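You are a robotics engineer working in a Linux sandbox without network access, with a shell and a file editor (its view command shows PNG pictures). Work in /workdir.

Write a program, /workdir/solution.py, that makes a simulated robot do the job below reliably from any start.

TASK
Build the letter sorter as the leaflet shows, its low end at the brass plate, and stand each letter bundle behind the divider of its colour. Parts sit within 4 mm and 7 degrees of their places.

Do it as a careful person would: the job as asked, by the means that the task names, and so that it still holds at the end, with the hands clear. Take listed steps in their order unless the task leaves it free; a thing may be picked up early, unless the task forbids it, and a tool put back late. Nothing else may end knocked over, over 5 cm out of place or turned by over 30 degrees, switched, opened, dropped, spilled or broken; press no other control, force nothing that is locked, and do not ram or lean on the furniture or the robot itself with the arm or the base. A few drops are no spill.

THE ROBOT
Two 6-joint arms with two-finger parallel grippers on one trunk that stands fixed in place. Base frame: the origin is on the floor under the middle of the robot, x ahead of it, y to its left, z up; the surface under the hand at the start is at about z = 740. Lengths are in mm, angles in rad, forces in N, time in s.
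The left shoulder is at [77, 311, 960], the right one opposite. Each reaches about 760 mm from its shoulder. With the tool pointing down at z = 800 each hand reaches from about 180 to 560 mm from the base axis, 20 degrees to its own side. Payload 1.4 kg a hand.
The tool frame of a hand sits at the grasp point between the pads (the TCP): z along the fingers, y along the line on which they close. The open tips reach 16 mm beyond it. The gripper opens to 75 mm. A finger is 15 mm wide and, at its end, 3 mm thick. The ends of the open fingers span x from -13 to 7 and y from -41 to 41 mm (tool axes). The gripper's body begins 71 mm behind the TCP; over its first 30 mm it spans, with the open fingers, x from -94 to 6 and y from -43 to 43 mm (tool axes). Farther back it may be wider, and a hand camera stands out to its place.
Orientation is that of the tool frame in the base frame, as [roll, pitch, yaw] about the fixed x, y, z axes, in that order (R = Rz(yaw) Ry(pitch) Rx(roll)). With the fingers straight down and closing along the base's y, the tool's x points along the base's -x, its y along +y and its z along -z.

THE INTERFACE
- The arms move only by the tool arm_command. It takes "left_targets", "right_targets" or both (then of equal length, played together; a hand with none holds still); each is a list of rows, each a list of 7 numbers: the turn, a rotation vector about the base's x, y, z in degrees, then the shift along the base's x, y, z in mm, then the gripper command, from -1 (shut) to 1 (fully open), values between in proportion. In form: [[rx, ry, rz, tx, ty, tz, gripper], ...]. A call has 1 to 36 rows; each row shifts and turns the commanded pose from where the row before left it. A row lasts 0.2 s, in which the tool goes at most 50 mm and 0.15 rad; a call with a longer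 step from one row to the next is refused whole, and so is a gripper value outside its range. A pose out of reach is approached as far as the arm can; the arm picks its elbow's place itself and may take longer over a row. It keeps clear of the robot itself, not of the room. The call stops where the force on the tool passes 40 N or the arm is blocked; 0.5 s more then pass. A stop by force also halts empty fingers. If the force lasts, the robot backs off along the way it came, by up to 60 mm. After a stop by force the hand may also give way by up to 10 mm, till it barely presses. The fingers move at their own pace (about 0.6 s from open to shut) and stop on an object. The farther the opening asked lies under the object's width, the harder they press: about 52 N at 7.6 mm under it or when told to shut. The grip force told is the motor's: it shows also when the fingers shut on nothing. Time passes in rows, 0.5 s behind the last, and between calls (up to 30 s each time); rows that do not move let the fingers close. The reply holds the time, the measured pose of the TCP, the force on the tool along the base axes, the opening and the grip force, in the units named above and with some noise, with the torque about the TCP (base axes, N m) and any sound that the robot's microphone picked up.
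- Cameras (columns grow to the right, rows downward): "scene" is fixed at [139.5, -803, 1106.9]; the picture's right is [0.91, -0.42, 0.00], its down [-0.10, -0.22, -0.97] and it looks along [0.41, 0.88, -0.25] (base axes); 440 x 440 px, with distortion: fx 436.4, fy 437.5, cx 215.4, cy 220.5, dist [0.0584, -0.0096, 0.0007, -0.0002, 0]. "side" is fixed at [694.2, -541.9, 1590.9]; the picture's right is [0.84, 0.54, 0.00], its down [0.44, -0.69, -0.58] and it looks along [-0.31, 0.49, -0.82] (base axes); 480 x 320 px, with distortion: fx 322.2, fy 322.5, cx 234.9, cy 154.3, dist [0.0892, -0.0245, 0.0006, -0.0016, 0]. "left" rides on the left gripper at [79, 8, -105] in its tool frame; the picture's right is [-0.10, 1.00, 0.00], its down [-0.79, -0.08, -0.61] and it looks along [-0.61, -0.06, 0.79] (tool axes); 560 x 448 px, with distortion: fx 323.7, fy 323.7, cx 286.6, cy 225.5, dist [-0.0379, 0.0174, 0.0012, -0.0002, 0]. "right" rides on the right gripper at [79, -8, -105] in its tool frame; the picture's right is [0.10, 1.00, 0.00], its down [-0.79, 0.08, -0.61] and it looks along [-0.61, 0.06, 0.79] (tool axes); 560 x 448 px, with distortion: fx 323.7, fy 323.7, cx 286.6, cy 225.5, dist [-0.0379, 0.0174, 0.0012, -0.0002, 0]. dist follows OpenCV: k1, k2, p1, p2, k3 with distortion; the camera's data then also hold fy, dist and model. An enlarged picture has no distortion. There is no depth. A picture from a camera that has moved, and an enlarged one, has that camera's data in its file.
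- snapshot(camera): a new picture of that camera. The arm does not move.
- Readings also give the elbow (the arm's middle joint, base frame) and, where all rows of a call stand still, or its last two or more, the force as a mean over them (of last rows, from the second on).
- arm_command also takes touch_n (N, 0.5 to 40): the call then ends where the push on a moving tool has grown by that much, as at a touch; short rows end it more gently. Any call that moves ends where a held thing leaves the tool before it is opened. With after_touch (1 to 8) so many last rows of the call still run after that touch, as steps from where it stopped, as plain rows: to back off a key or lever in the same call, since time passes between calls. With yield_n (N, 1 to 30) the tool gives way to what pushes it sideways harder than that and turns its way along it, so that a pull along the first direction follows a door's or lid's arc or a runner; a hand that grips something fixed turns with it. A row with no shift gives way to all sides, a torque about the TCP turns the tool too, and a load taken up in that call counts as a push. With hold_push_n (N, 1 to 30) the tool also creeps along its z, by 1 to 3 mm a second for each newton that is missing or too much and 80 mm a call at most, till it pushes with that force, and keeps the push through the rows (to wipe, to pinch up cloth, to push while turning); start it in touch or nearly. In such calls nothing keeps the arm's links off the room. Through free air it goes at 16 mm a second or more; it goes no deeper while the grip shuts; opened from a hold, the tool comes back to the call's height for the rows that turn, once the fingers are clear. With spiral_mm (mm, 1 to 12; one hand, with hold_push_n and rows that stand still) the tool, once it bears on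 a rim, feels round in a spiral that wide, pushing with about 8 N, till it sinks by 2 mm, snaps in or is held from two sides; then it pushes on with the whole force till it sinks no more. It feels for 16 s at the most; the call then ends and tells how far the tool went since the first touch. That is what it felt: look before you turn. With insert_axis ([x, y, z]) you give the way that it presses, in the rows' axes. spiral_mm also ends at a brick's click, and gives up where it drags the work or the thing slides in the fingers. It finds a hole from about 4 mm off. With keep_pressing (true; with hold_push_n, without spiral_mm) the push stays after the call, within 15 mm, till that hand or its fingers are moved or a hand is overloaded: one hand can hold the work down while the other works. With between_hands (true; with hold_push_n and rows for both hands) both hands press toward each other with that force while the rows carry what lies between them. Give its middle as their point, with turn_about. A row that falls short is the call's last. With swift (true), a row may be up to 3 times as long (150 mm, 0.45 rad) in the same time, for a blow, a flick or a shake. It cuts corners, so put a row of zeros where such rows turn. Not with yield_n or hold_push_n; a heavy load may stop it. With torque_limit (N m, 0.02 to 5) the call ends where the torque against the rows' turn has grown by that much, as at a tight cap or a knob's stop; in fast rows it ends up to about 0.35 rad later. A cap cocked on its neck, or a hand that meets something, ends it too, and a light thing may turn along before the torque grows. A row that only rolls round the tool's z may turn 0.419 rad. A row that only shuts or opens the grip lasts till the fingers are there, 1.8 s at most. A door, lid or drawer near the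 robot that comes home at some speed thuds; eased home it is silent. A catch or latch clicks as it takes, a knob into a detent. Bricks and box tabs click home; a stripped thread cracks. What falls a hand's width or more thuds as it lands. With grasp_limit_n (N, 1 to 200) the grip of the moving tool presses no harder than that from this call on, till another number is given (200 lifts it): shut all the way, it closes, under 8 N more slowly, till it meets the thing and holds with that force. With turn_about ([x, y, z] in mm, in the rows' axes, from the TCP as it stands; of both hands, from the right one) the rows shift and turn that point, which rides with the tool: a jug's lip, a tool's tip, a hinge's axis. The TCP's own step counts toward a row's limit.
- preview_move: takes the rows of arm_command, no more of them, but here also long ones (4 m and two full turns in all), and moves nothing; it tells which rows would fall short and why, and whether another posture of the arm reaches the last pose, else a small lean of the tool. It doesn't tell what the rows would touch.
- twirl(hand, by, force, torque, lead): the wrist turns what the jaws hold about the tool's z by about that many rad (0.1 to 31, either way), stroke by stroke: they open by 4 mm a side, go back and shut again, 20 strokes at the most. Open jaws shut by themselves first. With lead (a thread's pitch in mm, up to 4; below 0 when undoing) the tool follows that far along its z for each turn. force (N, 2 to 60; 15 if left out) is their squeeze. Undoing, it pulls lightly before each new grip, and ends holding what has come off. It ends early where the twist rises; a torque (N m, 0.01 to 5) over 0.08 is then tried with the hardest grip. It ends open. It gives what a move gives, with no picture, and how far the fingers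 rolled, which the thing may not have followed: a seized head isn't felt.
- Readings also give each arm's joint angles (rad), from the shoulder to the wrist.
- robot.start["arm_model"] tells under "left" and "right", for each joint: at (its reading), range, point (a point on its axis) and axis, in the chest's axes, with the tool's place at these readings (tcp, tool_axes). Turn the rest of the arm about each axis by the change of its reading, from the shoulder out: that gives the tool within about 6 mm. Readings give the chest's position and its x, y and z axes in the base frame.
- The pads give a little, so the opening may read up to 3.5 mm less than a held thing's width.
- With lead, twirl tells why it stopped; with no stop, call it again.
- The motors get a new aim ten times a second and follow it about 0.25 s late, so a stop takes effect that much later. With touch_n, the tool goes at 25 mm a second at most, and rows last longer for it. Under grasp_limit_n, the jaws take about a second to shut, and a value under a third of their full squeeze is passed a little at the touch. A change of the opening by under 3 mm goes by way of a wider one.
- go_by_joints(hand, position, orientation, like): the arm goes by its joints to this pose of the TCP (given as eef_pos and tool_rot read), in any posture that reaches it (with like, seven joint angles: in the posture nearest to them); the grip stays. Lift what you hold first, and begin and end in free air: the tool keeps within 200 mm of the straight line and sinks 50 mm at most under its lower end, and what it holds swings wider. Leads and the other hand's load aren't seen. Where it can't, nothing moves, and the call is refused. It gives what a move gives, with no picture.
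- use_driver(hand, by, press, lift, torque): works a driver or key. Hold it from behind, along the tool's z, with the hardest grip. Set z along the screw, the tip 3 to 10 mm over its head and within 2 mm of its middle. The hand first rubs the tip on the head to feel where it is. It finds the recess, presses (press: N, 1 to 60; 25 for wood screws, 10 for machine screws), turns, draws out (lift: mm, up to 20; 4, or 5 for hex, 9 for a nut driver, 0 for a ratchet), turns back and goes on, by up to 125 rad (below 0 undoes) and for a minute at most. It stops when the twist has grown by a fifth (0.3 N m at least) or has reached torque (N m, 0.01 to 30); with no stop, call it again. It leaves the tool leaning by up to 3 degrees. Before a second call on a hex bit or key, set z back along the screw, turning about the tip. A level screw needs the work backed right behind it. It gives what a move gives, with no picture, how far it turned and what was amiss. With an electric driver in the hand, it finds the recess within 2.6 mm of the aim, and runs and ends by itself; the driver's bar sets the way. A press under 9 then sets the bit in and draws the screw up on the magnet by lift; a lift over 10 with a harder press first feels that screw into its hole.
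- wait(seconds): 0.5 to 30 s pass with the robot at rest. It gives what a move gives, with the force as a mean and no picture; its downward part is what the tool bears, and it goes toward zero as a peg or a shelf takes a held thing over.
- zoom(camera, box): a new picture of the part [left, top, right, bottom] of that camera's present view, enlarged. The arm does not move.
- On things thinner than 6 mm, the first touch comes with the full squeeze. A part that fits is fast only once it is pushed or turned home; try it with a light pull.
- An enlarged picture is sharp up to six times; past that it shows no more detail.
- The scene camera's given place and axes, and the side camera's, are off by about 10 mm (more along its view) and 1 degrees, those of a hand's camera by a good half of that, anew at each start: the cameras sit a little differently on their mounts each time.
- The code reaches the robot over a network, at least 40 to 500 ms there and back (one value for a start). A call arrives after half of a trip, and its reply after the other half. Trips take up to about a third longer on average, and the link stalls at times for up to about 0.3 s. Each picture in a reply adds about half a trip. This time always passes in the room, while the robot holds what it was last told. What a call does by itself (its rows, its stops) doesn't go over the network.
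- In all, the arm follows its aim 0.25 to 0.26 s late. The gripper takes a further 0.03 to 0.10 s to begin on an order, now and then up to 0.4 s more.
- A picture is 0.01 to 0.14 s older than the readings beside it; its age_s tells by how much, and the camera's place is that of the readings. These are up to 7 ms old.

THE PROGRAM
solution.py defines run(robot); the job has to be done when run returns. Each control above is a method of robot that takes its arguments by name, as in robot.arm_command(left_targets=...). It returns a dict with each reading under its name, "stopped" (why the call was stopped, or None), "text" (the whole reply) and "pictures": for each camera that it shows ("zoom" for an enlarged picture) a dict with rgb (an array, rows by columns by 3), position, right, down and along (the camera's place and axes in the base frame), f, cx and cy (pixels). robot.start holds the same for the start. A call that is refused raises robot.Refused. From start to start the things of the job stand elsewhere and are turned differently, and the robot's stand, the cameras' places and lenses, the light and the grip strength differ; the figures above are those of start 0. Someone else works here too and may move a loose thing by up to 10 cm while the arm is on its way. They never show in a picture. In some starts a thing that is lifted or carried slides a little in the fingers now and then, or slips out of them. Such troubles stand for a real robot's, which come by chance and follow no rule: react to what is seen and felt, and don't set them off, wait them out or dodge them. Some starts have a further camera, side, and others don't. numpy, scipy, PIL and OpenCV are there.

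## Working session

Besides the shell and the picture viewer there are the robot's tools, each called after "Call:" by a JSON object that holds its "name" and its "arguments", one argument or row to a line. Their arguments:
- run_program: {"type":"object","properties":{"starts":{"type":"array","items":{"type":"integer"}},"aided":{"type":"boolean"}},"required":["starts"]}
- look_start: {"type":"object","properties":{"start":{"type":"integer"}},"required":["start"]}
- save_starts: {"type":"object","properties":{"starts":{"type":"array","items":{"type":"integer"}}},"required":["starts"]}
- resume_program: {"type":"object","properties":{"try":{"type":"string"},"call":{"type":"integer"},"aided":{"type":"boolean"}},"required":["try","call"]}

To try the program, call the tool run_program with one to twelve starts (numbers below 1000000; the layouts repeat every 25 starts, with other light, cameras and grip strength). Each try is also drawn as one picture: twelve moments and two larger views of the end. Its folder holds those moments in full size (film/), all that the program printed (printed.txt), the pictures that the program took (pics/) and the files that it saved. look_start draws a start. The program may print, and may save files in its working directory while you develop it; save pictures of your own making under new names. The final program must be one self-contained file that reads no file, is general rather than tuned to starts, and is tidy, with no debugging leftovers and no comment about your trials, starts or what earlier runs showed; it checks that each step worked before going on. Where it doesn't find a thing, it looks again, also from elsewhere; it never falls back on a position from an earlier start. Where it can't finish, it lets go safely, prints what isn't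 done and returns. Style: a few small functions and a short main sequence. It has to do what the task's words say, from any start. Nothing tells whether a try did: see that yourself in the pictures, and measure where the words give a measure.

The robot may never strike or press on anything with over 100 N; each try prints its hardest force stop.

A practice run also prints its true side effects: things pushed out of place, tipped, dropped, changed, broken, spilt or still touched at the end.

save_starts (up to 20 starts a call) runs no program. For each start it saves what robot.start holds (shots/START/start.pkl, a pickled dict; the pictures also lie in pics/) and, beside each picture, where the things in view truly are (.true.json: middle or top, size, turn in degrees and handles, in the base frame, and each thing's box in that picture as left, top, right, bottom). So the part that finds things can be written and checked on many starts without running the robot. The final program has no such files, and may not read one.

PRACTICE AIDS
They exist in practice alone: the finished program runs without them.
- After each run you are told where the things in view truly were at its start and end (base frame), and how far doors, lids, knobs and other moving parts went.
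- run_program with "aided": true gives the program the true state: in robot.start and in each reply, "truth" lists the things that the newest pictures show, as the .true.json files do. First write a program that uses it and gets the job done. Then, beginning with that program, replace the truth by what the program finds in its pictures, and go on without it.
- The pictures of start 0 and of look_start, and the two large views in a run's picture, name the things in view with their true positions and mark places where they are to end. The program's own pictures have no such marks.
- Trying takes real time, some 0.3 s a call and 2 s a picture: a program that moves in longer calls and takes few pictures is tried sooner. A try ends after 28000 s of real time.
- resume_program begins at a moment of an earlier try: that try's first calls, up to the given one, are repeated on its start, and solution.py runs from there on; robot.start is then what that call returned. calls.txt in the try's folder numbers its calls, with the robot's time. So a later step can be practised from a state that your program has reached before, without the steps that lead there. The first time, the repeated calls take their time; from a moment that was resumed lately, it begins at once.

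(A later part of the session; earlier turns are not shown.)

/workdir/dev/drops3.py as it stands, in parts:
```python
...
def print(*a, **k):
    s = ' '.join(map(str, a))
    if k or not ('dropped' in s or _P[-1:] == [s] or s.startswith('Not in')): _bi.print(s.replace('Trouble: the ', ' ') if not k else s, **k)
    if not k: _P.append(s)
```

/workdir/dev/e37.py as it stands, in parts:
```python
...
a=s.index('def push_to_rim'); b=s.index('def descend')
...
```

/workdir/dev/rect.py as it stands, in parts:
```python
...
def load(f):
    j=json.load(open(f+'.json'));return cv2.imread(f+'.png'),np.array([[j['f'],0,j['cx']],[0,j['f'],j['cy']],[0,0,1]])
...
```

Call:
{"name": "run_program", "arguments": {
  "starts": [400,401,402,403,404,405,406,407,408,409,410,420]
}}

```text
start 400: the program ran to its end; ended at 938 s after 421 calls; force stops 0; side effects: none; picture: runs/054_start400/film.png
truly, at the start (base frame, mm): sorter plinth middle [486.0, -50.0, 752.0], turned 90.0 degrees; stepped rail middle [595.0, 212.0, 797.0], turned -84.0 degrees; stepped rail middle [632.0, 216.0, 797.0], turned -84.0 degrees; green divider middle [521.0, 205.0, 794.0], turned -84.0 degrees; yellow divider middle [411.0, 194.0, 794.0], turned -84.0 degrees; red divider middle [558.0, 209.0, 794.0], turned -84.0 degrees; blue divider middle [448.0, 198.0, 794.0], turned -84.0 degrees; black divider middle [484.0, 201.0, 794.0], turned -84.0 degrees; green letter bundle middle [551.0, -312.0, 793.0], turned -109.0 degrees; yellow letter bundle middle [441.0, -274.0, 793.0], turned -109.0 degrees; red letter bundle middle [606.0, -331.0, 793.0], turned -109.0 degrees; blue letter bundle middle [496.0, -293.0, 793.0], turned -109.0 degrees; letter holder middle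 [523.0, -302.0, 753.0], turned -109.0 degrees; board holder middle [521.0, 205.0, 751.0], turned -84.0 degrees
truly, at the end (base frame, mm): sorter plinth middle [402.0, -55.0, 752.0], turned 100.0 degrees; stepped rail middle [393.0, -6.0, 799.0], turned -170.0 degrees; stepped rail middle [410.0, -104.0, 799.0], turned -170.0 degrees; green divider middle [481.0, -41.0, 812.0], turned -80.0 degrees; yellow divider middle [441.0, -48.0, 826.0], turned -80.0 degrees; red divider middle [402.0, -55.0, 840.0], turned 100.0 degrees; blue divider middle [362.0, -62.0, 854.0], turned 100.0 degrees; black divider middle [323.0, -69.0, 868.0], turned 100.0 degrees; green letter bundle middle [461.0, -44.0, 851.0], turned -79.0 degrees; yellow letter bundle middle [420.0, -50.0, 865.0], turned 100.0 degrees; red letter bundle middle [382.0, -58.0, 879.0], turned -80.0 degrees; blue letter bundle middle [344.0, -66.0, 893.0], turned 100.0 degrees; letter holder middle [535.0, -302.0, 753.0], turned -109.0 degrees; board holder middle [526.0, 213.0, 751.0], turned -87.0 degrees
The sorter is built and filled.

start 401: the program ran to its end; ended at 734 s after 464 calls; force stops 0; side effects: none; picture: runs/054_start401/film.png
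truly, at the start (base frame, mm): sorter plinth middle [506.0, 22.0, 752.0], turned -76.0 degrees; stepped rail middle [584.0, 269.0, 797.0], turned -105.0 degrees; stepped rail middle [619.0, 259.0, 797.0], turned -105.0 degrees; green divider middle [512.0, 289.0, 794.0], turned -105.0 degrees; yellow divider middle [405.0, 318.0, 794.0], turned -105.0 degrees; red divider middle [548.0, 279.0, 794.0], turned -105.0 degrees; blue divider middle [441.0, 308.0, 794.0], turned -105.0 degrees; black divider middle [477.0, 298.0, 794.0], turned -105.0 degrees; green letter bundle middle [570.0, -282.0, 793.0], turned -109.0 degrees; yellow letter bundle middle [460.0, -244.0, 793.0], turned -109.0 degrees; red letter bundle middle [625.0, -301.0, 793.0], turned -109.0 degrees; blue letter bundle middle [515.0, -263.0, 793.0], turned -109.0 degrees; board holder middle [512.0, 289.0, 751.0], turned -105.0 degrees; letter holder middle [543.0, -272.0, 753.0], turned -109.0 degrees
truly, at the end (base frame, mm): sorter plinth middle [404.0, 9.0, 752.0], turned -87.0 degrees; stepped rail middle [407.0, -41.0, 799.0], turned 3.0 degrees; stepped rail middle [401.0, 59.0, 799.0], turned 3.0 degrees; green divider middle [324.0, 4.0, 812.0], turned -87.0 degrees; yellow divider middle [364.0, 6.0, 826.0], turned -86.0 degrees; red divider middle [404.0, 9.0, 840.0], turned -86.0 degrees; blue divider middle [444.0, 11.0, 854.0], turned 94.0 degrees; black divider middle [486.0, 14.0, 868.0], turned 94.0 degrees; green letter bundle middle [345.0, 7.0, 851.0], turned -86.0 degrees; yellow letter bundle middle [384.0, 7.0, 865.0], turned -87.0 degrees; red letter bundle middle [422.0, 10.0, 879.0], turned -86.0 degrees; blue letter bundle middle [465.0, 12.0, 893.0], turned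 -87.0 degrees; board holder middle [508.0, 292.0, 751.0], turned -105.0 degrees; letter holder middle [548.0, -274.0, 753.0], turned -109.0 degrees
The sorter is built and filled.

start 402: the program ran to its end; ended at 1294 s after 644 calls; force stops 0; side effects: none; picture: runs/054_start402/film.png
truly, at the start (base frame, mm): sorter plinth middle [535.0, -122.0, 752.0], turned -92.0 degrees; stepped rail middle [594.0, 127.0, 797.0], turned -106.0 degrees; stepped rail middle [630.0, 117.0, 797.0], turned -106.0 degrees; green divider middle [523.0, 148.0, 794.0], turned -106.0 degrees; yellow divider middle [417.0, 180.0, 794.0], turned -106.0 degrees; red divider middle [559.0, 138.0, 794.0], turned -106.0 degrees; blue divider middle [452.0, 169.0, 794.0], turned -106.0 degrees; black divider middle [488.0, 159.0, 794.0], turned -106.0 degrees; green letter bundle middle [578.0, -326.0, 793.0], turned -86.0 degrees; yellow letter bundle middle [463.0, -334.0, 793.0], turned -86.0 degrees; red letter bundle middle [636.0, -321.0, 793.0], turned -86.0 degrees; blue letter bundle middle [520.0, -330.0, 793.0], turned -86.0 degrees; letter holder middle [549.0, -328.0, 753.0], turned -86.0 degrees; board holder middle [523.0, 148.0, 751.0], turned -106.0 degrees
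truly, at the end (base frame, mm): sorter plinth middle [446.0, -46.0, 752.0], turned -91.0 degrees; stepped rail middle [445.0, -96.0, 799.0], turned -1.0 degrees; stepped rail middle [447.0, 4.0, 799.0], turned -1.0 degrees; green divider middle [366.0, -44.0, 812.0], turned -91.0 degrees; yellow divider middle [406.0, -46.0, 826.0], turned -91.0 degrees; red divider middle [446.0, -47.0, 840.0], turned 89.0 degrees; blue divider middle [486.0, -47.0, 854.0], turned 89.0 degrees; black divider middle [528.0, -48.0, 868.0], turned 89.0 degrees; green letter bundle middle [386.0, -46.0, 851.0], turned -91.0 degrees; yellow letter bundle middle [426.0, -45.0, 865.0], turned -91.0 degrees; red letter bundle middle [467.0, -47.0, 879.0], turned 89.0 degrees; blue letter bundle middle [506.0, -48.0, 893.0], turned 89.0 degrees; letter holder middle [558.0, -331.0, 753.0], turned -86.0 degrees; board holder middle [534.0, 164.0, 751.0], turned -94.0 degrees
Trouble: the second rail has not gone in.
Trouble: the right arm has come to the end of its reach.
The sorter is built and filled.

start 403: the program ran to its end; ended at 872 s after 414 calls; force stops 0; side effects: none; picture: runs/054_start403/film.png
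truly, at the start (base frame, mm): sorter plinth middle [468.0, -5.0, 752.0], turned -178.0 degrees; stepped rail middle [567.0, 322.0, 797.0], turned -67.0 degrees; stepped rail middle [601.0, 336.0, 797.0], turned -67.0 degrees; green divider middle [499.0, 293.0, 794.0], turned -67.0 degrees; yellow divider middle [397.0, 249.0, 794.0], turned -67.0 degrees; red divider middle [533.0, 307.0, 794.0], turned -67.0 degrees; blue divider middle [431.0, 264.0, 794.0], turned -67.0 degrees; black divider middle [465.0, 278.0, 794.0], turned -67.0 degrees; green letter bundle middle [536.0, -259.0, 793.0], turned -83.0 degrees; yellow letter bundle middle [421.0, -274.0, 793.0], turned -83.0 degrees; red letter bundle middle [594.0, -251.0, 793.0], turned -83.0 degrees; blue letter bundle middle [479.0, -266.0, 793.0], turned -83.0 degrees; letter holder middle [507.0, -262.0, 753.0], turned -83.0 degrees; board holder middle [499.0, 293.0, 751.0], turned -67.0 degrees
truly, at the end (base frame, mm): sorter plinth middle [380.0, -18.0, 752.0], turned -178.0 degrees; stepped rail middle [330.0, -21.0, 799.0], turned -88.0 degrees; stepped rail middle [430.0, -16.0, 799.0], turned -88.0 degrees; green divider middle [377.0, 61.0, 812.0], turned -178.0 degrees; yellow divider middle [379.0, 22.0, 826.0], turned 2.0 degrees; red divider middle [381.0, -18.0, 840.0], turned -178.0 degrees; blue divider middle [381.0, -58.0, 854.0], turned 2.0 degrees; black divider middle [384.0, -100.0, 868.0], turned 2.0 degrees; green letter bundle middle [379.0, 43.0, 851.0], turned -178.0 degrees; yellow letter bundle middle [380.0, 3.0, 865.0], turned -177.0 degrees; red letter bundle middle [381.0, -38.0, 879.0], turned -177.0 degrees; blue letter bundle middle [383.0, -78.0, 893.0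], turned -178.0 degrees; board holder middle [488.0, 290.0, 751.0], turned -68.0 degrees; letter holder middle [511.0, -263.0, 753.0], turned -84.0 degrees
Trouble: the second rail has not gone in.
The sorter is built and filled.

start 404: the program ran to its end; ended at 693 s after 433 calls; force stops 0; side effects: none; picture: runs/054_start404/film.png
truly, at the start (base frame, mm): sorter plinth middle [503.0, -69.0, 752.0], turned -85.0 degrees; stepped rail middle [549.0, 176.0, 797.0], turned -99.0 degrees; stepped rail middle [586.0, 170.0, 797.0], turned -99.0 degrees; green divider middle [476.0, 188.0, 794.0], turned -99.0 degrees; yellow divider middle [366.0, 205.0, 794.0], turned -99.0 degrees; red divider middle [513.0, 182.0, 794.0], turned -99.0 degrees; blue divider middle [403.0, 199.0, 794.0], turned -99.0 degrees; black divider middle [439.0, 193.0, 794.0], turned -99.0 degrees; green letter bundle middle [523.0, -321.0, 793.0], turned -88.0 degrees; yellow letter bundle middle [407.0, -325.0, 793.0], turned -88.0 degrees; red letter bundle middle [581.0, -318.0, 793.0], turned -88.0 degrees; blue letter bundle middle [465.0, -323.0, 793.0], turned -88.0 degrees; letter holder middle [494.0, -322.0, 753.0], turned -88.0 degrees; board holder middle [476.0, 188.0, 751.0], turned -99.0 degrees
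truly, at the end (base frame, mm): sorter plinth middle [390.0, -26.0, 752.0], turned -95.0 degrees; stepped rail middle [387.0, -76.0, 799.0], turned -5.0 degrees; stepped rail middle [395.0, 23.0, 799.0], turned -5.0 degrees; green divider middle [311.0, -20.0, 812.0], turned -94.0 degrees; yellow divider middle [350.0, -23.0, 826.0], turned -95.0 degrees; red divider middle [390.0, -26.0, 840.0], turned -95.0 degrees; blue divider middle [430.0, -30.0, 854.0], turned -95.0 degrees; black divider middle [470.0, -33.0, 868.0], turned -95.0 degrees; green letter bundle middle [331.0, -21.0, 851.0], turned -95.0 degrees; yellow letter bundle middle [370.0, -25.0, 865.0], turned -95.0 degrees; red letter bundle middle [411.0, -29.0, 879.0], turned 85.0 degrees; blue letter bundle middle [451.0, -33.0, 893.0], turned -95.0 degrees; letter holder middle [503.0, -318.0, 753.0], turned -87.0 degrees; board holder middle [484.0, 189.0, 751.0], turned -99.0 degrees
The sorter is built and filled.

start 405: the program ran to its end; ended at 733 s after 449 calls; force stops 0; side effects: none; picture: runs/054_start405/film.png
truly, at the start (base frame, mm): sorter plinth middle [447.0, -93.0, 752.0], turned -98.0 degrees; stepped rail middle [562.0, 157.0, 797.0], turned -104.0 degrees; stepped rail middle [598.0, 148.0, 797.0], turned -104.0 degrees; green divider middle [490.0, 174.0, 794.0], turned -104.0 degrees; yellow divider middle [382.0, 200.0, 794.0], turned -104.0 degrees; red divider middle [526.0, 165.0, 794.0], turned -104.0 degrees; blue divider middle [418.0, 192.0, 794.0], turned -104.0 degrees; black divider middle [454.0, 183.0, 794.0], turned -104.0 degrees; green letter bundle middle [554.0, -312.0, 793.0], turned -86.0 degrees; yellow letter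 bundle middle [438.0, -320.0, 793.0], turned -86.0 degrees; red letter bundle middle [612.0, -307.0, 793.0], turned -86.0 degrees; blue letter bundle middle [496.0, -316.0, 793.0], turned -86.0 degrees; letter holder middle [525.0, -314.0, 753.0], turned -86.0 degrees; board holder middle [490.0, 174.0, 751.0], turned -104.0 degrees
truly, at the end (base frame, mm): sorter plinth middle [397.0, -48.0, 752.0], turned -98.0 degrees; stepped rail middle [390.0, -97.0, 799.0], turned -8.0 degrees; stepped rail middle [405.0, 2.0, 799.0], turned -8.0 degrees; green divider middle [318.0, -37.0, 812.0], turned -98.0 degrees; yellow divider middle [358.0, -43.0, 826.0], turned -98.0 degrees; red divider middle [397.0, -48.0, 840.0], turned -98.0 degrees; blue divider middle [437.0, -53.0, 854.0], turned -98.0 degrees; black divider middle [477.0, -60.0, 868.0], turned -99.0 degrees; green letter bundle middle [337.0, -40.0, 851.0], turned -98.0 degrees; yellow letter bundle middle [377.0, -45.0, 865.0], turned -98.0 degrees; red letter bundle middle [417.0, -51.0, 879.0], turned -98.0 degrees; blue letter bundle middle [457.0, -57.0, 893.0], turned -98.0 degrees; letter holder middle [534.0, -314.0, 753.0], turned -85.0 degrees; board holder middle [498.0, 171.0, 751.0], turned -105.0 degrees
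The sorter is built and filled.

start 406: the program ran to its end; ended at 766 s after 426 calls; force stops 0; side effects: none; picture: runs/054_start406/film.png
truly, at the start (base frame, mm): sorter plinth middle [442.0, -72.0, 752.0], turned -88.0 degrees; stepped rail middle [606.0, 155.0, 797.0], turned -97.0 degrees; stepped rail middle [642.0, 151.0, 797.0], turned -97.0 degrees; green divider middle [532.0, 165.0, 794.0], turned -97.0 degrees; yellow divider middle [422.0, 179.0, 794.0], turned -97.0 degrees; red divider middle [569.0, 160.0, 794.0], turned -97.0 degrees; blue divider middle [459.0, 174.0, 794.0], turned -97.0 degrees; black divider middle [496.0, 170.0, 794.0], turned -97.0 degrees; green letter bundle middle [491.0, -310.0, 793.0], turned -107.0 degrees; yellow letter bundle middle [380.0, -276.0, 793.0], turned -107.0 degrees; red letter bundle middle [546.0, -328.0, 793.0], turned -107.0 degrees; blue letter bundle middle [435.0, -293.0, 793.0], turned -107.0 degrees; letter holder middle [463.0, -302.0, 753.0], turned -107.0 degrees; board holder middle [532.0, 165.0, 751.0], turned -97.0 degrees
truly, at the end (base frame, mm): sorter plinth middle [405.0, -28.0, 752.0], turned -99.0 degrees; stepped rail middle [398.0, -78.0, 799.0], turned -9.0 degrees; stepped rail middle [413.0, 21.0, 799.0], turned -9.0 degrees; green divider middle [326.0, -17.0, 812.0], turned -99.0 degrees; yellow divider middle [365.0, -23.0, 826.0], turned -99.0 degrees; red divider middle [405.0, -28.0, 840.0], turned -99.0 degrees; blue divider middle [445.0, -34.0, 854.0], turned -99.0 degrees; black divider middle [484.0, -40.0, 868.0], turned -99.0 degrees; green letter bundle middle [346.0, -19.0, 851.0], turned -99.0 degrees; yellow letter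 bundle middle [385.0, -26.0, 865.0], turned -99.0 degrees; red letter bundle middle [425.0, -32.0, 879.0], turned -99.0 degrees; blue letter bundle middle [465.0, -37.0, 893.0], turned -99.0 degrees; letter holder middle [463.0, -302.0, 753.0], turned -107.0 degrees; board holder middle [530.0, 165.0, 751.0], turned -98.0 degrees
Trouble: the green divider has not gone in.
The sorter is built and filled.

start 407: the program ran to its end; ended at 728 s after 411 calls; force stops 0; side effects: none; picture: runs/054_start407/film.png
truly, at the start (base frame, mm): sorter plinth middle [504.0, -29.0, 752.0], turned -95.0 degrees; stepped rail middle [526.0, 211.0, 797.0], turned -88.0 degrees; stepped rail middle [563.0, 212.0, 797.0], turned -88.0 degrees; green divider middle [452.0, 209.0, 794.0], turned -88.0 degrees; yellow divider middle [341.0, 206.0, 794.0], turned -88.0 degrees; red divider middle [489.0, 210.0, 794.0], turned -88.0 degrees; blue divider middle [378.0, 207.0, 794.0], turned -88.0 degrees; black divider middle [415.0, 208.0, 794.0], turned -88.0 degrees; green letter bundle middle [568.0, -279.0, 793.0], turned -104.0 degrees; yellow letter bundle middle [455.0, -252.0, 793.0], turned -104.0 degrees; red letter bundle middle [624.0, -293.0, 793.0], turned -104.0 degrees; blue letter bundle middle [512.0, -265.0, 793.0], turned -104.0 degrees; letter holder middle [540.0, -272.0, 753.0], turned -104.0 degrees; board holder middle [452.0, 209.0, 751.0], turned -88.0 degrees
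truly, at the end (base frame, mm): sorter plinth middle [396.0, -19.0, 752.0], turned -97.0 degrees; stepped rail middle [390.0, -68.0, 799.0], turned -7.0 degrees; stepped rail middle [403.0, 31.0, 799.0], turned -7.0 degrees; green divider middle [317.0, -9.0, 812.0], turned -97.0 degrees; yellow divider middle [357.0, -13.0, 826.0], turned -97.0 degrees; red divider middle [396.0, -19.0, 840.0], turned -97.0 degrees; blue divider middle [436.0, -24.0, 854.0], turned -97.0 degrees; black divider middle [476.0, -28.0, 868.0], turned -97.0 degrees; green letter bundle middle [337.0, -12.0, 851.0], turned -98.0 degrees; yellow letter bundle middle [376.0, -17.0, 865.0], turned -97.0 degrees; red letter bundle middle [414.0, -20.0, 879.0], turned -97.0 degrees; blue letter bundle middle [456.0, -27.0, 893.0], turned -97.0 degrees; board holder middle [452.0, 209.0, 751.0], turned -88.0 degrees; letter holder middle [544.0, -274.0, 753.0], turned -105.0 degrees
Trouble: the first rail has not gone in.
Trouble: the first rail has not gone in.
The sorter is built and filled.

start 408: the program ran to its end; ended at 1054 s after 592 calls; force stops 1, the hardest at 45 N; side effects: none; picture: runs/054_start408/film.png
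truly, at the start (base frame, mm): sorter plinth middle [482.0, 8.0, 752.0], turned -89.0 degrees; stepped rail middle [540.0, 235.0, 797.0], turned -102.0 degrees; stepped rail middle [576.0, 227.0, 797.0], turned -102.0 degrees; green divider middle [467.0, 251.0, 794.0], turned -102.0 degrees; yellow divider middle [359.0, 274.0, 794.0], turned -102.0 degrees; red divider middle [504.0, 243.0, 794.0], turned -102.0 degrees; blue divider middle [395.0, 267.0, 794.0], turned -102.0 degrees; black divider middle [431.0, 259.0, 794.0], turned -102.0 degrees; green letter bundle middle [560.0, -229.0, 793.0], turned -73.0 degrees; yellow letter bundle middle [449.0, -263.0, 793.0], turned -73.0 degrees; red letter bundle middle [616.0, -212.0, 793.0], turned -73.0 degrees; blue letter bundle middle [505.0, -246.0, 793.0], turned -73.0 degrees; board holder middle [467.0, 251.0, 751.0], turned -102.0 degrees; letter holder middle [533.0, -238.0, 753.0], turned -73.0 degrees
truly, at the end (base frame, mm): sorter plinth middle [410.0, -9.0, 752.0], turned -80.0 degrees; stepped rail middle [420.0, -58.0, 799.0], turned 10.0 degrees; stepped rail middle [402.0, 40.0, 799.0], turned 10.0 degrees; green divider middle [332.0, -23.0, 812.0], turned -80.0 degrees; yellow divider middle [371.0, -17.0, 826.0], turned -80.0 degrees; red divider middle [411.0, -9.0, 840.0], turned -80.0 degrees; blue divider middle [450.0, -3.0, 854.0], turned -80.0 degrees; black divider middle [491.0, 5.0, 868.0], turned 100.0 degrees; green letter bundle middle [353.0, -19.0, 851.0], turned 100.0 degrees; yellow letter bundle middle [390.0, -13.0, 865.0], turned -80.0 degrees; red letter bundle middle [430.0, -6.0, 879.0], turned -80.0 degrees; blue letter bundle middle [469.0, 1.0, 893.0],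 turned 100.0 degrees; board holder middle [478.0, 251.0, 751.0], turned -103.0 degrees; letter holder middle [534.0, -234.0, 753.0], turned -76.0 degrees
Trouble: the left hand was stopped in row 3 (left hand): the force on the tool passed its limit at 45 N (the readings are from after the stop).
Trouble: the right hand was stopped in row 9 (right hand): the held thing left the tool.
The sorter is built and filled.

start 409: the program ran to its end; ended at 948 s after 452 calls; force stops 0; side effects: ls letters1 on the floor; picture: runs/054_start409/film.png
truly, at the start (base frame, mm): sorter plinth middle [435.0, -90.0, 752.0], turned -98.0 degrees; stepped rail middle [507.0, 161.0, 797.0], turned -107.0 degrees; stepped rail middle [542.0, 150.0, 797.0], turned -107.0 degrees; green divider middle [436.0, 182.0, 794.0], turned -107.0 degrees; yellow divider middle [330.0, 215.0, 794.0], turned -107.0 degrees; red divider middle [471.0, 172.0, 794.0], turned -107.0 degrees; blue divider middle [365.0, 204.0, 794.0], turned -107.0 degrees; black divider middle [401.0, 193.0, 794.0], turned -107.0 degrees; green letter bundle middle [434.0, -332.0, 793.0], turned -98.0 degrees; yellow letter bundle middle [319.0, -316.0, 793.0], turned -98.0 degrees; red letter bundle middle [491.0, -340.0, 793.0], turned -98.0 degrees; blue letter bundle middle [376.0, -324.0, 793.0], turned -98.0 degrees; letter holder middle [405.0, -328.0, 753.0], turned -98.0 degrees; board holder middle [436.0, 182.0, 751.0], turned -107.0 degrees
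truly, at the end (base frame, mm): sorter plinth middle [346.0, -50.0, 752.0], turned -88.0 degrees; stepped rail middle [348.0, -100.0, 799.0], turned 2.0 degrees; stepped rail middle [345.0, 0.0, 799.0], turned 2.0 degrees; green divider middle [266.0, -53.0, 812.0], turned -89.0 degrees; yellow divider middle [306.0, -52.0, 826.0], turned -89.0 degrees; red divider middle [347.0, -50.0, 840.0], turned -88.0 degrees; blue divider middle [386.0, -49.0, 854.0], turned -89.0 degrees; black divider middle [428.0, -48.0, 868.0], turned -89.0 degrees; green letter bundle middle [287.0, -52.0, 851.0], turned -88.0 degrees; yellow letter bundle middle [-36.0, -369.0, 11.0], turned -90.0 degrees; red letter bundle middle [367.0, -50.0, 879.0], turned -89.0 degrees; blue letter bundle middle [407.0, -47.0, 893.0], turned -88.0 degrees; letter holder middle [405.0, -328.0, 753.0], turned -98.0 degrees; board holder middle [414.0, 186.0, 751.0], turned -107.0 degrees
Trouble: the right hand was stopped in row 10 (right hand): the held thing left the tool.
Trouble: the yellow bundle cannot be found.
Trouble: the yellow bundle cannot be found.
Trouble: the yellow bundle cannot be found.
Trouble: the yellow bundle cannot be found.
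Trouble: the yellow bundle cannot be found.
Trouble: the yellow bundle cannot be found.
Trouble: the yellow bundle cannot be found.
Trouble: the yellow bundle cannot be found.
Trouble: the yellow bundle cannot be found.
Trouble: the yellow bundle cannot be found.
Trouble: the yellow bundle cannot be found.
Giving up: the yellow bundle cannot be found.
Not in place: yellow bundle.

start 410: the program ran to its end; ended at 721 s after 374 calls; force stops 0; side effects: none; picture: runs/054_start410/film.png
truly, at the start (base frame, mm): sorter plinth middle [451.0, 5.0, 752.0], turned -113.0 degrees; stepped rail middle [488.0, 264.0, 797.0], turned -106.0 degrees; stepped rail middle [524.0, 254.0, 797.0], turned -106.0 degrees; green divider middle [417.0, 285.0, 794.0], turned -106.0 degrees; yellow divider middle [311.0, 315.0, 794.0], turned -106.0 degrees; red divider middle [453.0, 275.0, 794.0], turned -106.0 degrees; blue divider middle [346.0, 305.0, 794.0], turned -106.0 degrees; black divider middle [382.0, 295.0, 794.0], turned -106.0 degrees; green letter bundle middle [467.0, -289.0, 793.0], turned -111.0 degrees; yellow letter bundle middle [359.0, -248.0, 793.0], turned -111.0 degrees; red letter bundle middle [522.0, -309.0, 793.0], turned -111.0 degrees; blue letter bundle middle [413.0, -269.0, 793.0], turned -111.0 degrees; board holder middle [417.0, 285.0, 751.0], turned -106.0 degrees; letter holder middle [440.0, -279.0, 753.0], turned -111.0 degrees
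truly, at the end (base frame, mm): sorter plinth middle [364.0, -13.0, 752.0], turned -104.0 degrees; stepped rail middle [352.0, -62.0, 799.0], turned -14.0 degrees; stepped rail middle [377.0, 35.0, 799.0], turned -14.0 degrees; green divider middle [285.0, 11.0, 824.0], turned -104.0 degrees; yellow divider middle [325.0, -4.0, 826.0], turned -104.0 degrees; red divider middle [364.0, -13.0, 840.0], turned -104.0 degrees; blue divider middle [403.0, -22.0, 854.0], turned -104.0 degrees; black divider middle [444.0, -32.0, 868.0], turned -104.0 degrees; green letter bundle middle [305.0, 2.0, 851.0], turned -104.0 degrees; yellow letter bundle middle [344.0, -7.0, 865.0], turned -104.0 degrees; red letter bundle middle [384.0, -19.0, 879.0], turned -104.0 degrees; blue letter bundle middle [423.0, -29.0, 893.0], turned -104.0 degrees; letter holder middle [440.0, -279.0, 753.0], turned -111.0 degrees; board holder middle [417.0, 285.0, 751.0], turned -106.0 degrees
Not in place: green divider.

start 420: the program ran to its end; ended at 869 s after 465 calls; force stops 0; side effects: none; picture: runs/054_start420/film.png
truly, at the start (base frame, mm): sorter plinth middle [453.0, 6.0, 752.0], turned -172.0 degrees; stepped rail middle [583.0, 301.0, 797.0], turned -80.0 degrees; stepped rail middle [619.0, 307.0, 797.0], turned -80.0 degrees; green divider middle [510.0, 288.0, 794.0], turned -80.0 degrees; yellow divider middle [400.0, 269.0, 794.0], turned -80.0 degrees; red divider middle [546.0, 294.0, 794.0], turned -80.0 degrees; blue divider middle [437.0, 275.0, 794.0], turned -80.0 degrees; black divider middle [473.0, 282.0, 794.0], turned -80.0 degrees; green letter bundle middle [559.0, -273.0, 793.0], turned -100.0 degrees; yellow letter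 bundle middle [445.0, -253.0, 793.0], turned -100.0 degrees; red letter bundle middle [616.0, -284.0, 793.0], turned -100.0 degrees; blue letter bundle middle [502.0, -263.0, 793.0], turned -100.0 degrees; letter holder middle [530.0, -268.0, 753.0], turned -100.0 degrees; board holder middle [510.0, 288.0, 751.0], turned -80.0 degrees
truly, at the end (base frame, mm): sorter plinth middle [388.0, -45.0, 752.0], turned -171.0 degrees; stepped rail middle [339.0, -53.0, 799.0], turned -81.0 degrees; stepped rail middle [437.0, -38.0, 799.0], turned -81.0 degrees; green divider middle [376.0, 34.0, 812.0], turned -171.0 degrees; yellow divider middle [381.0, -6.0, 826.0], turned -171.0 degrees; red divider middle [388.0, -46.0, 840.0], turned -171.0 degrees; blue divider middle [394.0, -85.0, 854.0], turned -171.0 degrees; black divider middle [399.0, -125.0, 868.0], turned -171.0 degrees; green letter bundle middle [379.0, 14.0, 851.0], turned -171.0 degrees; yellow letter bundle middle [385.0, -25.0, 865.0], turned -171.0 degrees; red letter bundle middle [390.0, -65.0, 879.0], turned -171.0 degrees; blue letter bundle middle [398.0, -105.0, 893.0], turned -171.0 degrees; board holder middle [459.0, 284.0, 751.0], turned -81.0 degrees; letter holder middle [531.0, -269.0, 753.0], turned -100.0 degrees
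Trouble: the board holder is not where it was.
Trouble: the red bundle has not gone in.
The sorter is built and filled.
```

```bash
cd /workdir/runs/054_start410; ls; ls pics | wc -l; cut -c1-110 calls.txt | sed -n 1,8p; grep -n -i 'zoom' calls.txt | cut -c1-90 | sed -n 85,130p
```

```text
calls.txt
film
film.png
pics
printed.txt
solution.py
376
1 2.1 s arm_command
2 2.2 s zoom
3 4.8 s arm_command
4 5.1 s zoom
5 6.8 s arm_command
6 6.9 s zoom
7 12.3 s arm_command
8 12.4 s zoom
182:182 321.6 s zoom
183:183 322.1 s zoom
185:185 324.4 s zoom
186:186 324.9 s zoom
188:188 332.1 s zoom
189:189 332.5 s zoom
192:192 337.3 s zoom
195:195 345.1 s zoom
197:197 348.7 s zoom
199:199 350.4 s zoom
203:203 357.1 s zoom
205:205 363.0 s zoom
206:206 363.4 s zoom
208:208 367.3 s zoom
209:209 367.8 s zoom
211:211 369.7 s zoom
212:212 370.1 s zoom
214:214 371.8 s zoom
215:215 372.2 s zoom
217:217 375.9 s zoom
218:218 376.3 s zoom
221:221 381.6 s zoom
224:224 389.6 s zoom
226:226 393.0 s zoom
228:228 394.7 s zoom
232:232 401.1 s zoom
234:234 407.5 s zoom
235:235 408.1 s zoom
237:237 412.1 s zoom
238:238 412.7 s zoom
240:240 417.8 s zoom
241:241 418.4 s zoom
243:243 426.9 s zoom
244:244 427.6 s zoom
247:247 436.7 s zoom
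251:251 452.1 s zoom
253:253 455.9 s zoom
255:255 457.6 s zoom
259:259 463.5 s zoom
261:261 469.9 s zoom
262:262 470.5 s zoom
264:264 473.3 s zoom
265:265 473.9 s zoom
267:267 480.9 s zoom
268:268 481.5 s zoom
270:270 490.2 s zoom
```

View /workdir/runs/054_start410/film.png

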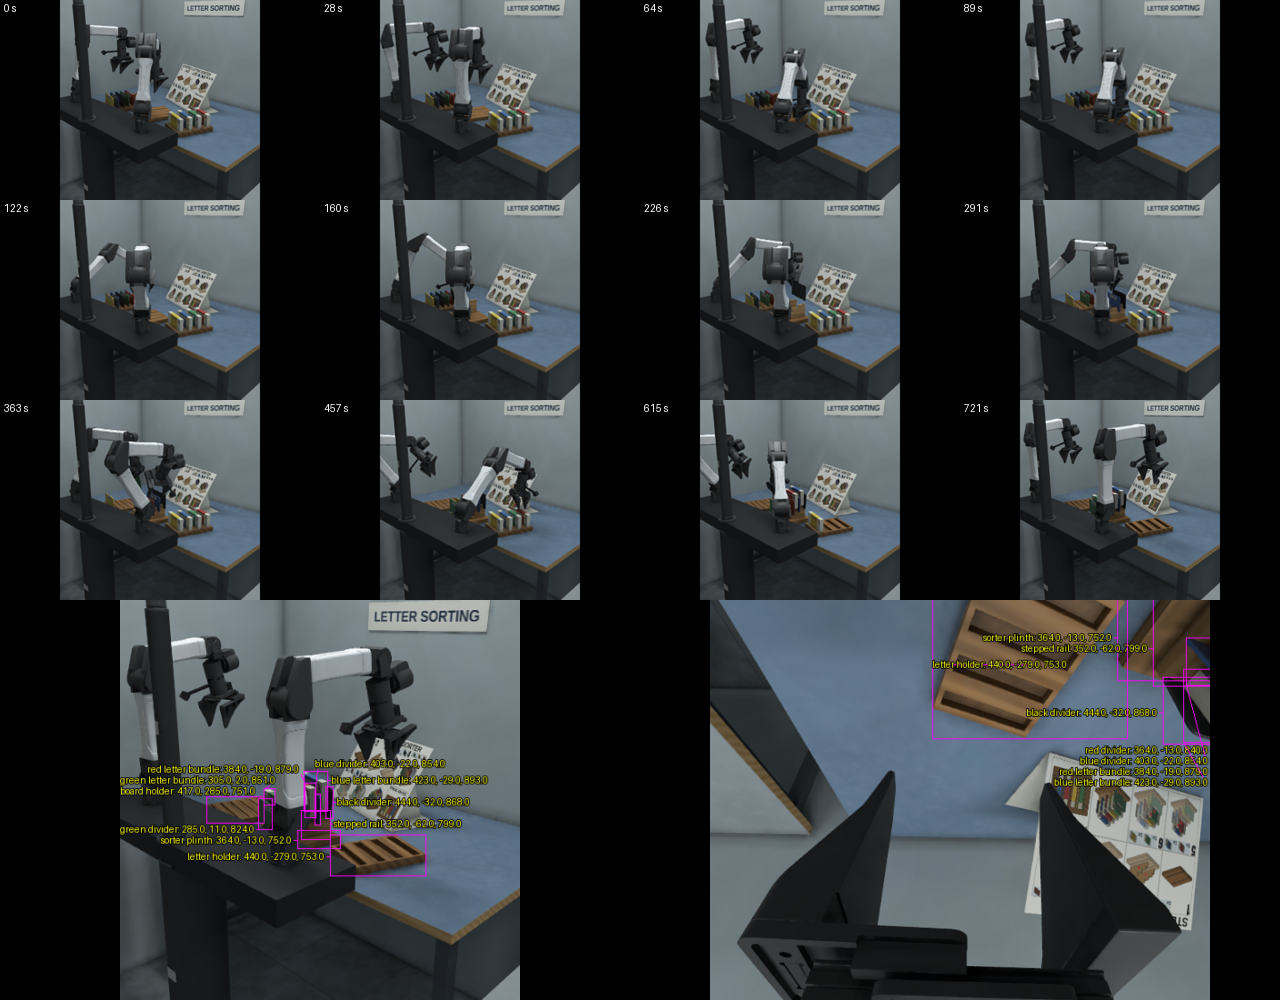

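View /workdir/runs/054_start409/film.png

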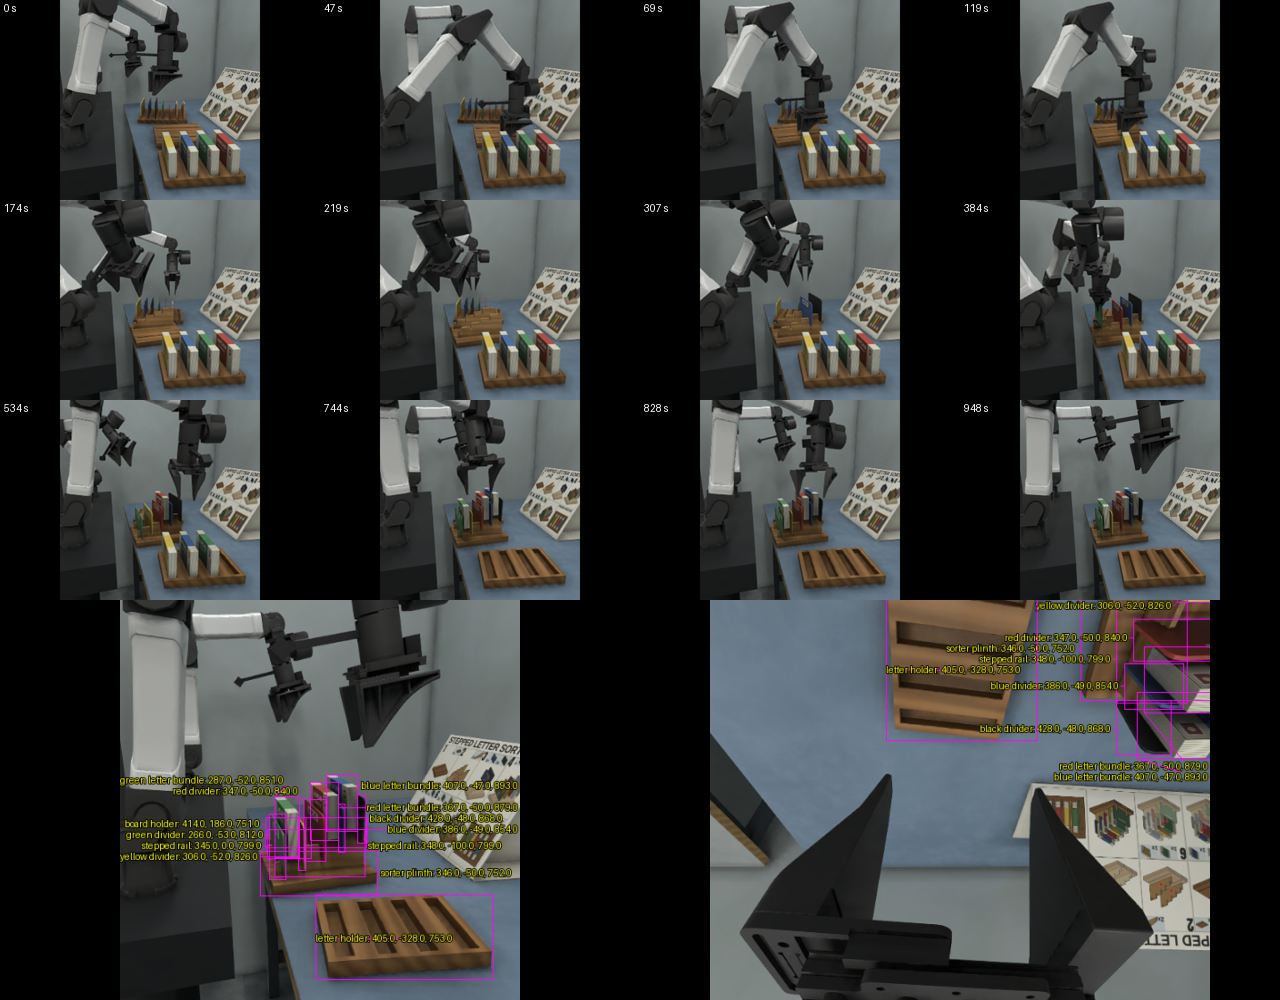

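```bash
cd /workdir/runs/054_start410; ls pics | head -12; sed -n 160,250p calls.txt | awk '{printf "%s:%s ", $1, substr($4,1,1)}'; echo; python3 - <<'E'
import json,glob,re,numpy as np
for f in sorted(glob.glob('pics/*.json')):
    n=int(re.findall(r'\d+',f)[0])
    if 70<=n<=125:
        d=json.load(open(f)); print(f, np.round(d['position']), round(d['f']), end=' | ')
E
cd ../054_start409; ls pics | wc -l;  sed -n 330,400p calls.txt | awk '{printf "%s:%s:%s ", $1, $2, substr($4,1,1)}'
```

```text
000_left.json
000_left.png
000_right.json
000_right.png
000_scene.json
000_scene.png
000_side.json
000_side.png
002_zoom.json
002_zoom.png
004_zoom.json
004_zoom.png
160:a 161:z 162:z 163:a 164:z 165:z 166:a 167:a 168:z 169:a 170:a 171:z 172:a 173:z 174:a 175:a 176:a 177:z 178:a 179:z 180:z 181:a 182:z 183:z 184:a 185:z 186:z 187:a 188:z 189:z 190:a 191:a 192:z 193:a 194:a 195:z 196:a 197:z 198:a 199:z 200:a 201:a 202:a 203:z 204:a 205:z 206:z 207:a 208:z 209:z 210:a 211:z 212:z 213:a 214:z 215:z 216:a 217:z 218:z 219:a 220:a 221:z 222:a 223:a 224:z 225:a 226:z 227:a 228:z 229:a 230:a 231:a 232:z 233:a 234:z 235:z 236:a 237:z 238:z 239:a 240:z 241:z 242:a 243:z 244:z 245:a 246:a 247:z 248:a 249:a 250:a 
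pics/071_zoom.json [576. 400. 985.] 315 | pics/073_zoom.json [572. 401. 965.] 315 | pics/075_zoom.json [576. 401. 901.] 315 | pics/078_zoom.json [572. 402. 899.] 315 | pics/082_zoom.json [ 126. -246. 1026.] 315 | pics/085_zoom.json [ 126. -246. 1026.] 514 | pics/086_zoom.json [ 230.   76. 1007.] 315 | pics/088_zoom.json [ 126. -246. 1026.] 649 | pics/089_zoom.json [225.  77. 925.] 315 | pics/091_zoom.json [ 126. -246. 1026.] 648 | pics/092_zoom.json [226.  77. 924.] 315 | pics/095_zoom.json [ 126. -246. 1026.] 662 | pics/096_zoom.json [225.  77. 898.] 315 | pics/098_zoom.json [ 126. -246. 1026.] 662 | pics/099_zoom.json [225.  75. 903.] 315 | pics/102_zoom.json [ 126. -246. 1026.] 662 | pics/103_zoom.json [224.  76. 898.] 315 | pics/105_zoom.json [ 126. -246. 1026.] 659 | pics/106_zoom.json [224.  76. 879.] 315 | pics/110_zoom.json [ 126. -246. 1026.] 662 | pics/114_zoom.json [505. 306. 966.] 315 | pics/116_zoom.json [508. 310. 947.] 315 | pics/120_zoom.json [ 156. -369. 1022.] 315 | pics/123_zoom.json [ 156. -369. 1022.] 555 | pics/124_zoom.json [ 300.  -38. 1019.] 315 | 444
330:608.5:z 331:610.9:a 332:612.4:a 333:614.5:a 334:614.8:z 335:621.5:a 336:621.7:z 337:622.3:z 338:626.2:a 339:626.4:z 340:627.0:z 341:630.3:a 342:630.5:z 343:631.2:z 344:633.0:a 345:633.2:z 346:633.8:z 347:641.0:a 348:641.3:z 349:641.9:z 350:648.1:a 351:650.3:a 352:650.5:z 353:656.6:a 354:658.2:a 355:658.4:z 356:662.2:a 357:662.5:z 358:664.8:a 359:666.4:a 360:668.5:a 361:668.8:z 362:672.0:a 363:676.8:a 364:680.4:a 365:680.6:z 366:681.6:z 367:687.1:a 368:687.4:z 369:692.0:a 370:692.2:z 371:699.9:a 372:704.0:a 373:704.2:z 374:704.6:z 375:710.0:a 376:710.2:z 377:717.4:a 378:717.7:z 379:725.2:a 380:729.3:a 381:729.5:z 382:730.1:z 383:735.9:a 384:736.2:z 385:744.4:a 386:744.6:z 387:752.4:a 388:758.4:a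 389:758.6:z 390:759.5:z 391:764.9:a 392:765.2:z 393:769.2:a 394:769.4:z 395:776.5:a 396:779.0:a 397:779.2:z 398:780.0:z 399:784.7:a 400:785.0:z 
```

```bash
cd /workdir/runs/054_start410/pics; cat > /workdir/dev/sheet.py <<'E'
import cv2,numpy as np,sys
cols=int(sys.argv[1]); a=[]
for n in sys.argv[2:]:
    im=cv2.imread('%03d_zoom.png'%int(n)); im=cv2.resize(im,(560,448))[::-1,::-1].copy(); cv2.putText(im,n,(5,20),0,.7,(0,255,255),2); a.append(im)
while len(a)%cols: a.append(0*a[0])
cv2.imwrite('/tmp/o.jpg',np.vstack([np.hstack(a[i:i+cols]) for i in range(0,len(a),cols)]))
E
python3 /workdir/dev/sheet.py 3 192 214 217 221 232 247
```

```text
[ WARN:0@0.011] global loadsave.cpp:275 findDecoder imread_('192_zoom.png'): can't open/read file: check file path/integrity
Traceback (most recent call last):
  File "/workdir/dev/sheet.py", line 4, in <module>
    im=cv2.imread('%03d_zoom.png'%int(n)); im=cv2.resize(im,(560,448))[::-1,::-1].copy(); cv2.putText(im,n,(5,20),0,.7,(0,255,255),2); a.append(im)
                                              ~~~~~~~~~~^^^^^^^^^^^^^^
cv2.error: OpenCV(4.12.0) /io/opencv/modules/imgproc/src/resize.cpp:4208: error: (-215:Assertion failed) !ssize.empty() in function 'resize'
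```

View /tmp/o.jpg

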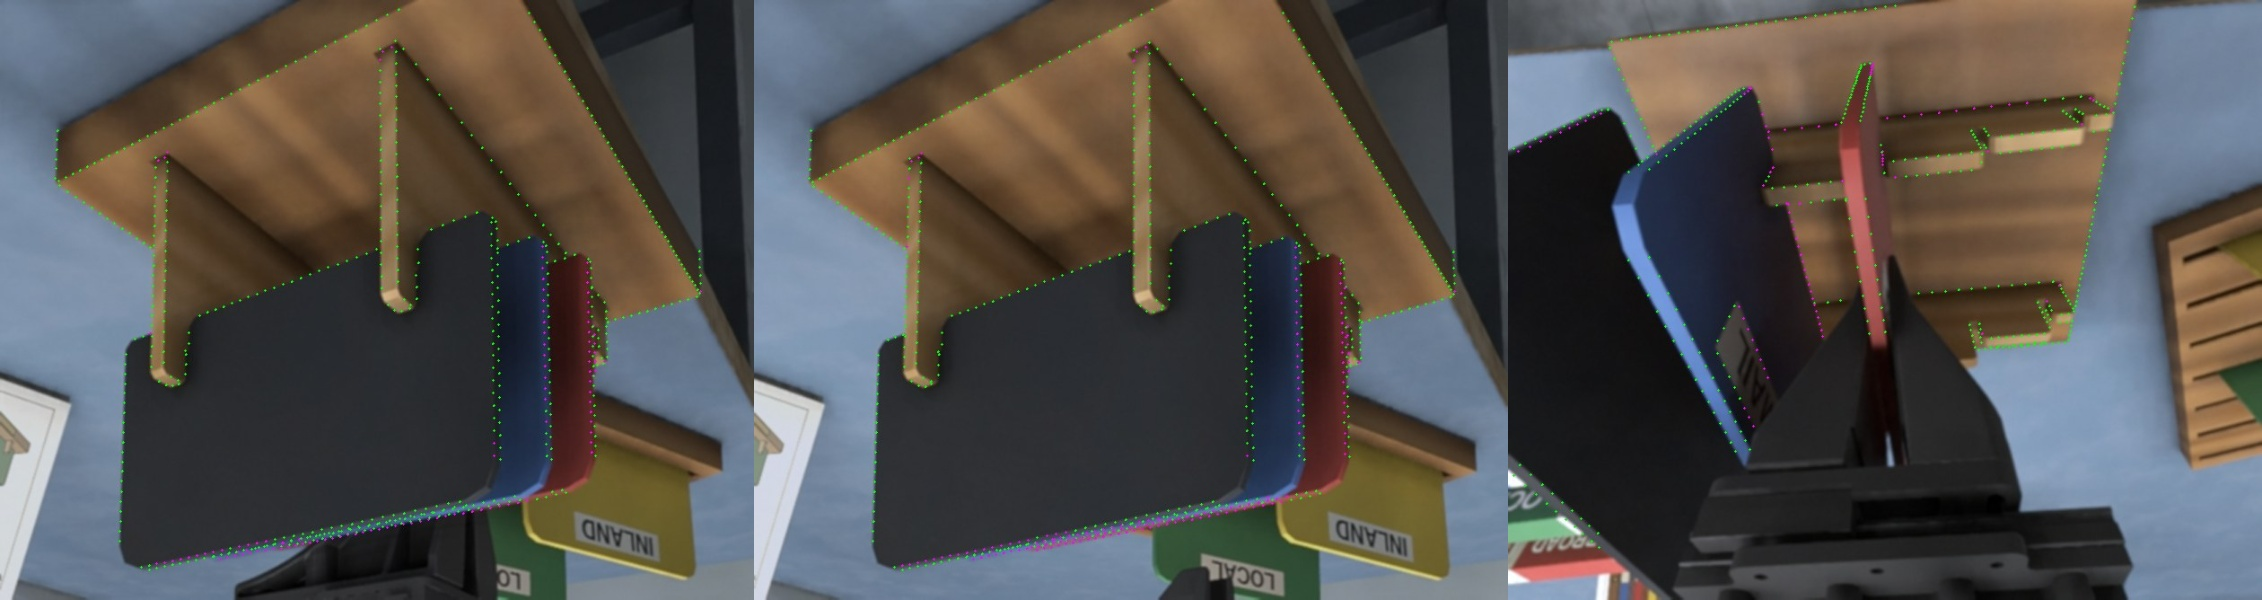

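```bash
cd /workdir/runs/054_start410/pics; ls | grep -v json | sed -n '80,190p' | tr '\n' ' '; sed -i "s/cv2.imread('%03d_zoom.png'%int(n))/cv2.imread([f for f in __import__('glob').glob('%03d_zoom.*'%int(n)) if 'json' not in f][0])/" /workdir/dev/sheet.py; python3 /workdir/dev/sheet.py 3 192 214 217 221 232 247
```

```text
191_zoom.png 193_zoom.png 194_zoom.png 198_zoom.png 201_zoom.png 203_zoom.png 208_zoom.png 210_zoom.png 211_zoom.png 213_zoom.png 214_zoom.png 216_zoom.png 218_zoom.png 220_zoom.png 221_zoom.png 224_zoom.png 228_zoom.png 230_zoom.png 232_zoom.png 236_zoom.png 239_zoom.png 240_zoom.png 242_zoom.png 243_zoom.png 245_zoom.png 246_zoom.png 248_zoom.png 249_zoom.png 251_zoom.png 252_zoom.png 255_zoom.png 259_zoom.png 261_zoom.png 263_zoom.png 267_zoom.png 269_zoom.png 270_zoom.png 273_zoom.png 274_zoom.png 276_zoom.png 277_zoom.png 279_zoom.png 280_zoom.png 284_zoom.png 288_zoom.png 290_zoom.png 293_zoom.png 297_zoom.png 299_zoom.png 300_zoom.png 302_zoom.png 303_zoom.png 305_zoom.png 306_zoom.png 309_zoom.png 310_zoom.png 312_zoom.png 313_zoom.png 316_zoom.png 320_zoom.png 322_zoom.png 326_zoom.png 328_zoom.png 329_zoom.png 331_zoom.png 332_zoom.png 335_zoom.png 336_zoom.png 338_zoom.png 339_zoom.png 341_zoom.png 342_zoom.png 345_zoom.png 348_zoom.png 350_zoom.png 355_zoom.png 357_zoom.png 358_zoom.png 360_zoom.png 361_zoom.png 363_zoom.png 364_zoom.png 367_zoom.png 368_zoom.png 370_zoom.png 371_zoom.png 373_zoom.png 374_zoom.png 376_zoom.png 377_zoom.png 381_zoom.png 384_zoom.png 386_zoom.png 390_zoom.png 392_zoom.png 393_zoom.png 395_zoom.png 396_zoom.png 398_zoom.png 399_zoom.png 402_zoom.png 403_zoom.png 405_zoom.png 406_zoom.png 409_zoom.png 412_zoom.png 413_zoom.png 416_zoom.png 417_zoom.png Traceback (most recent call last):
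  File "/workdir/dev/sheet.py", line 4, in <module>
    im=cv2.imread([f for f in __import__('glob').glob('%03d_zoom.*'%int(n)) if 'json' not in f][0]); im=cv2.resize(im,(560,448))[::-1,::-1].copy(); cv2.putText(im,n,(5,20),0,.7,(0,255,255),2); a.append(im)
                  ~~~~~~~~~~~~~~~~~~~~~~~~~~~~~~~~~~~~~~~~~~~~~~~~~~~~~~~~~~~~~~~~~~~~~~~~~~~~~^^^
IndexError: list index out of range
```

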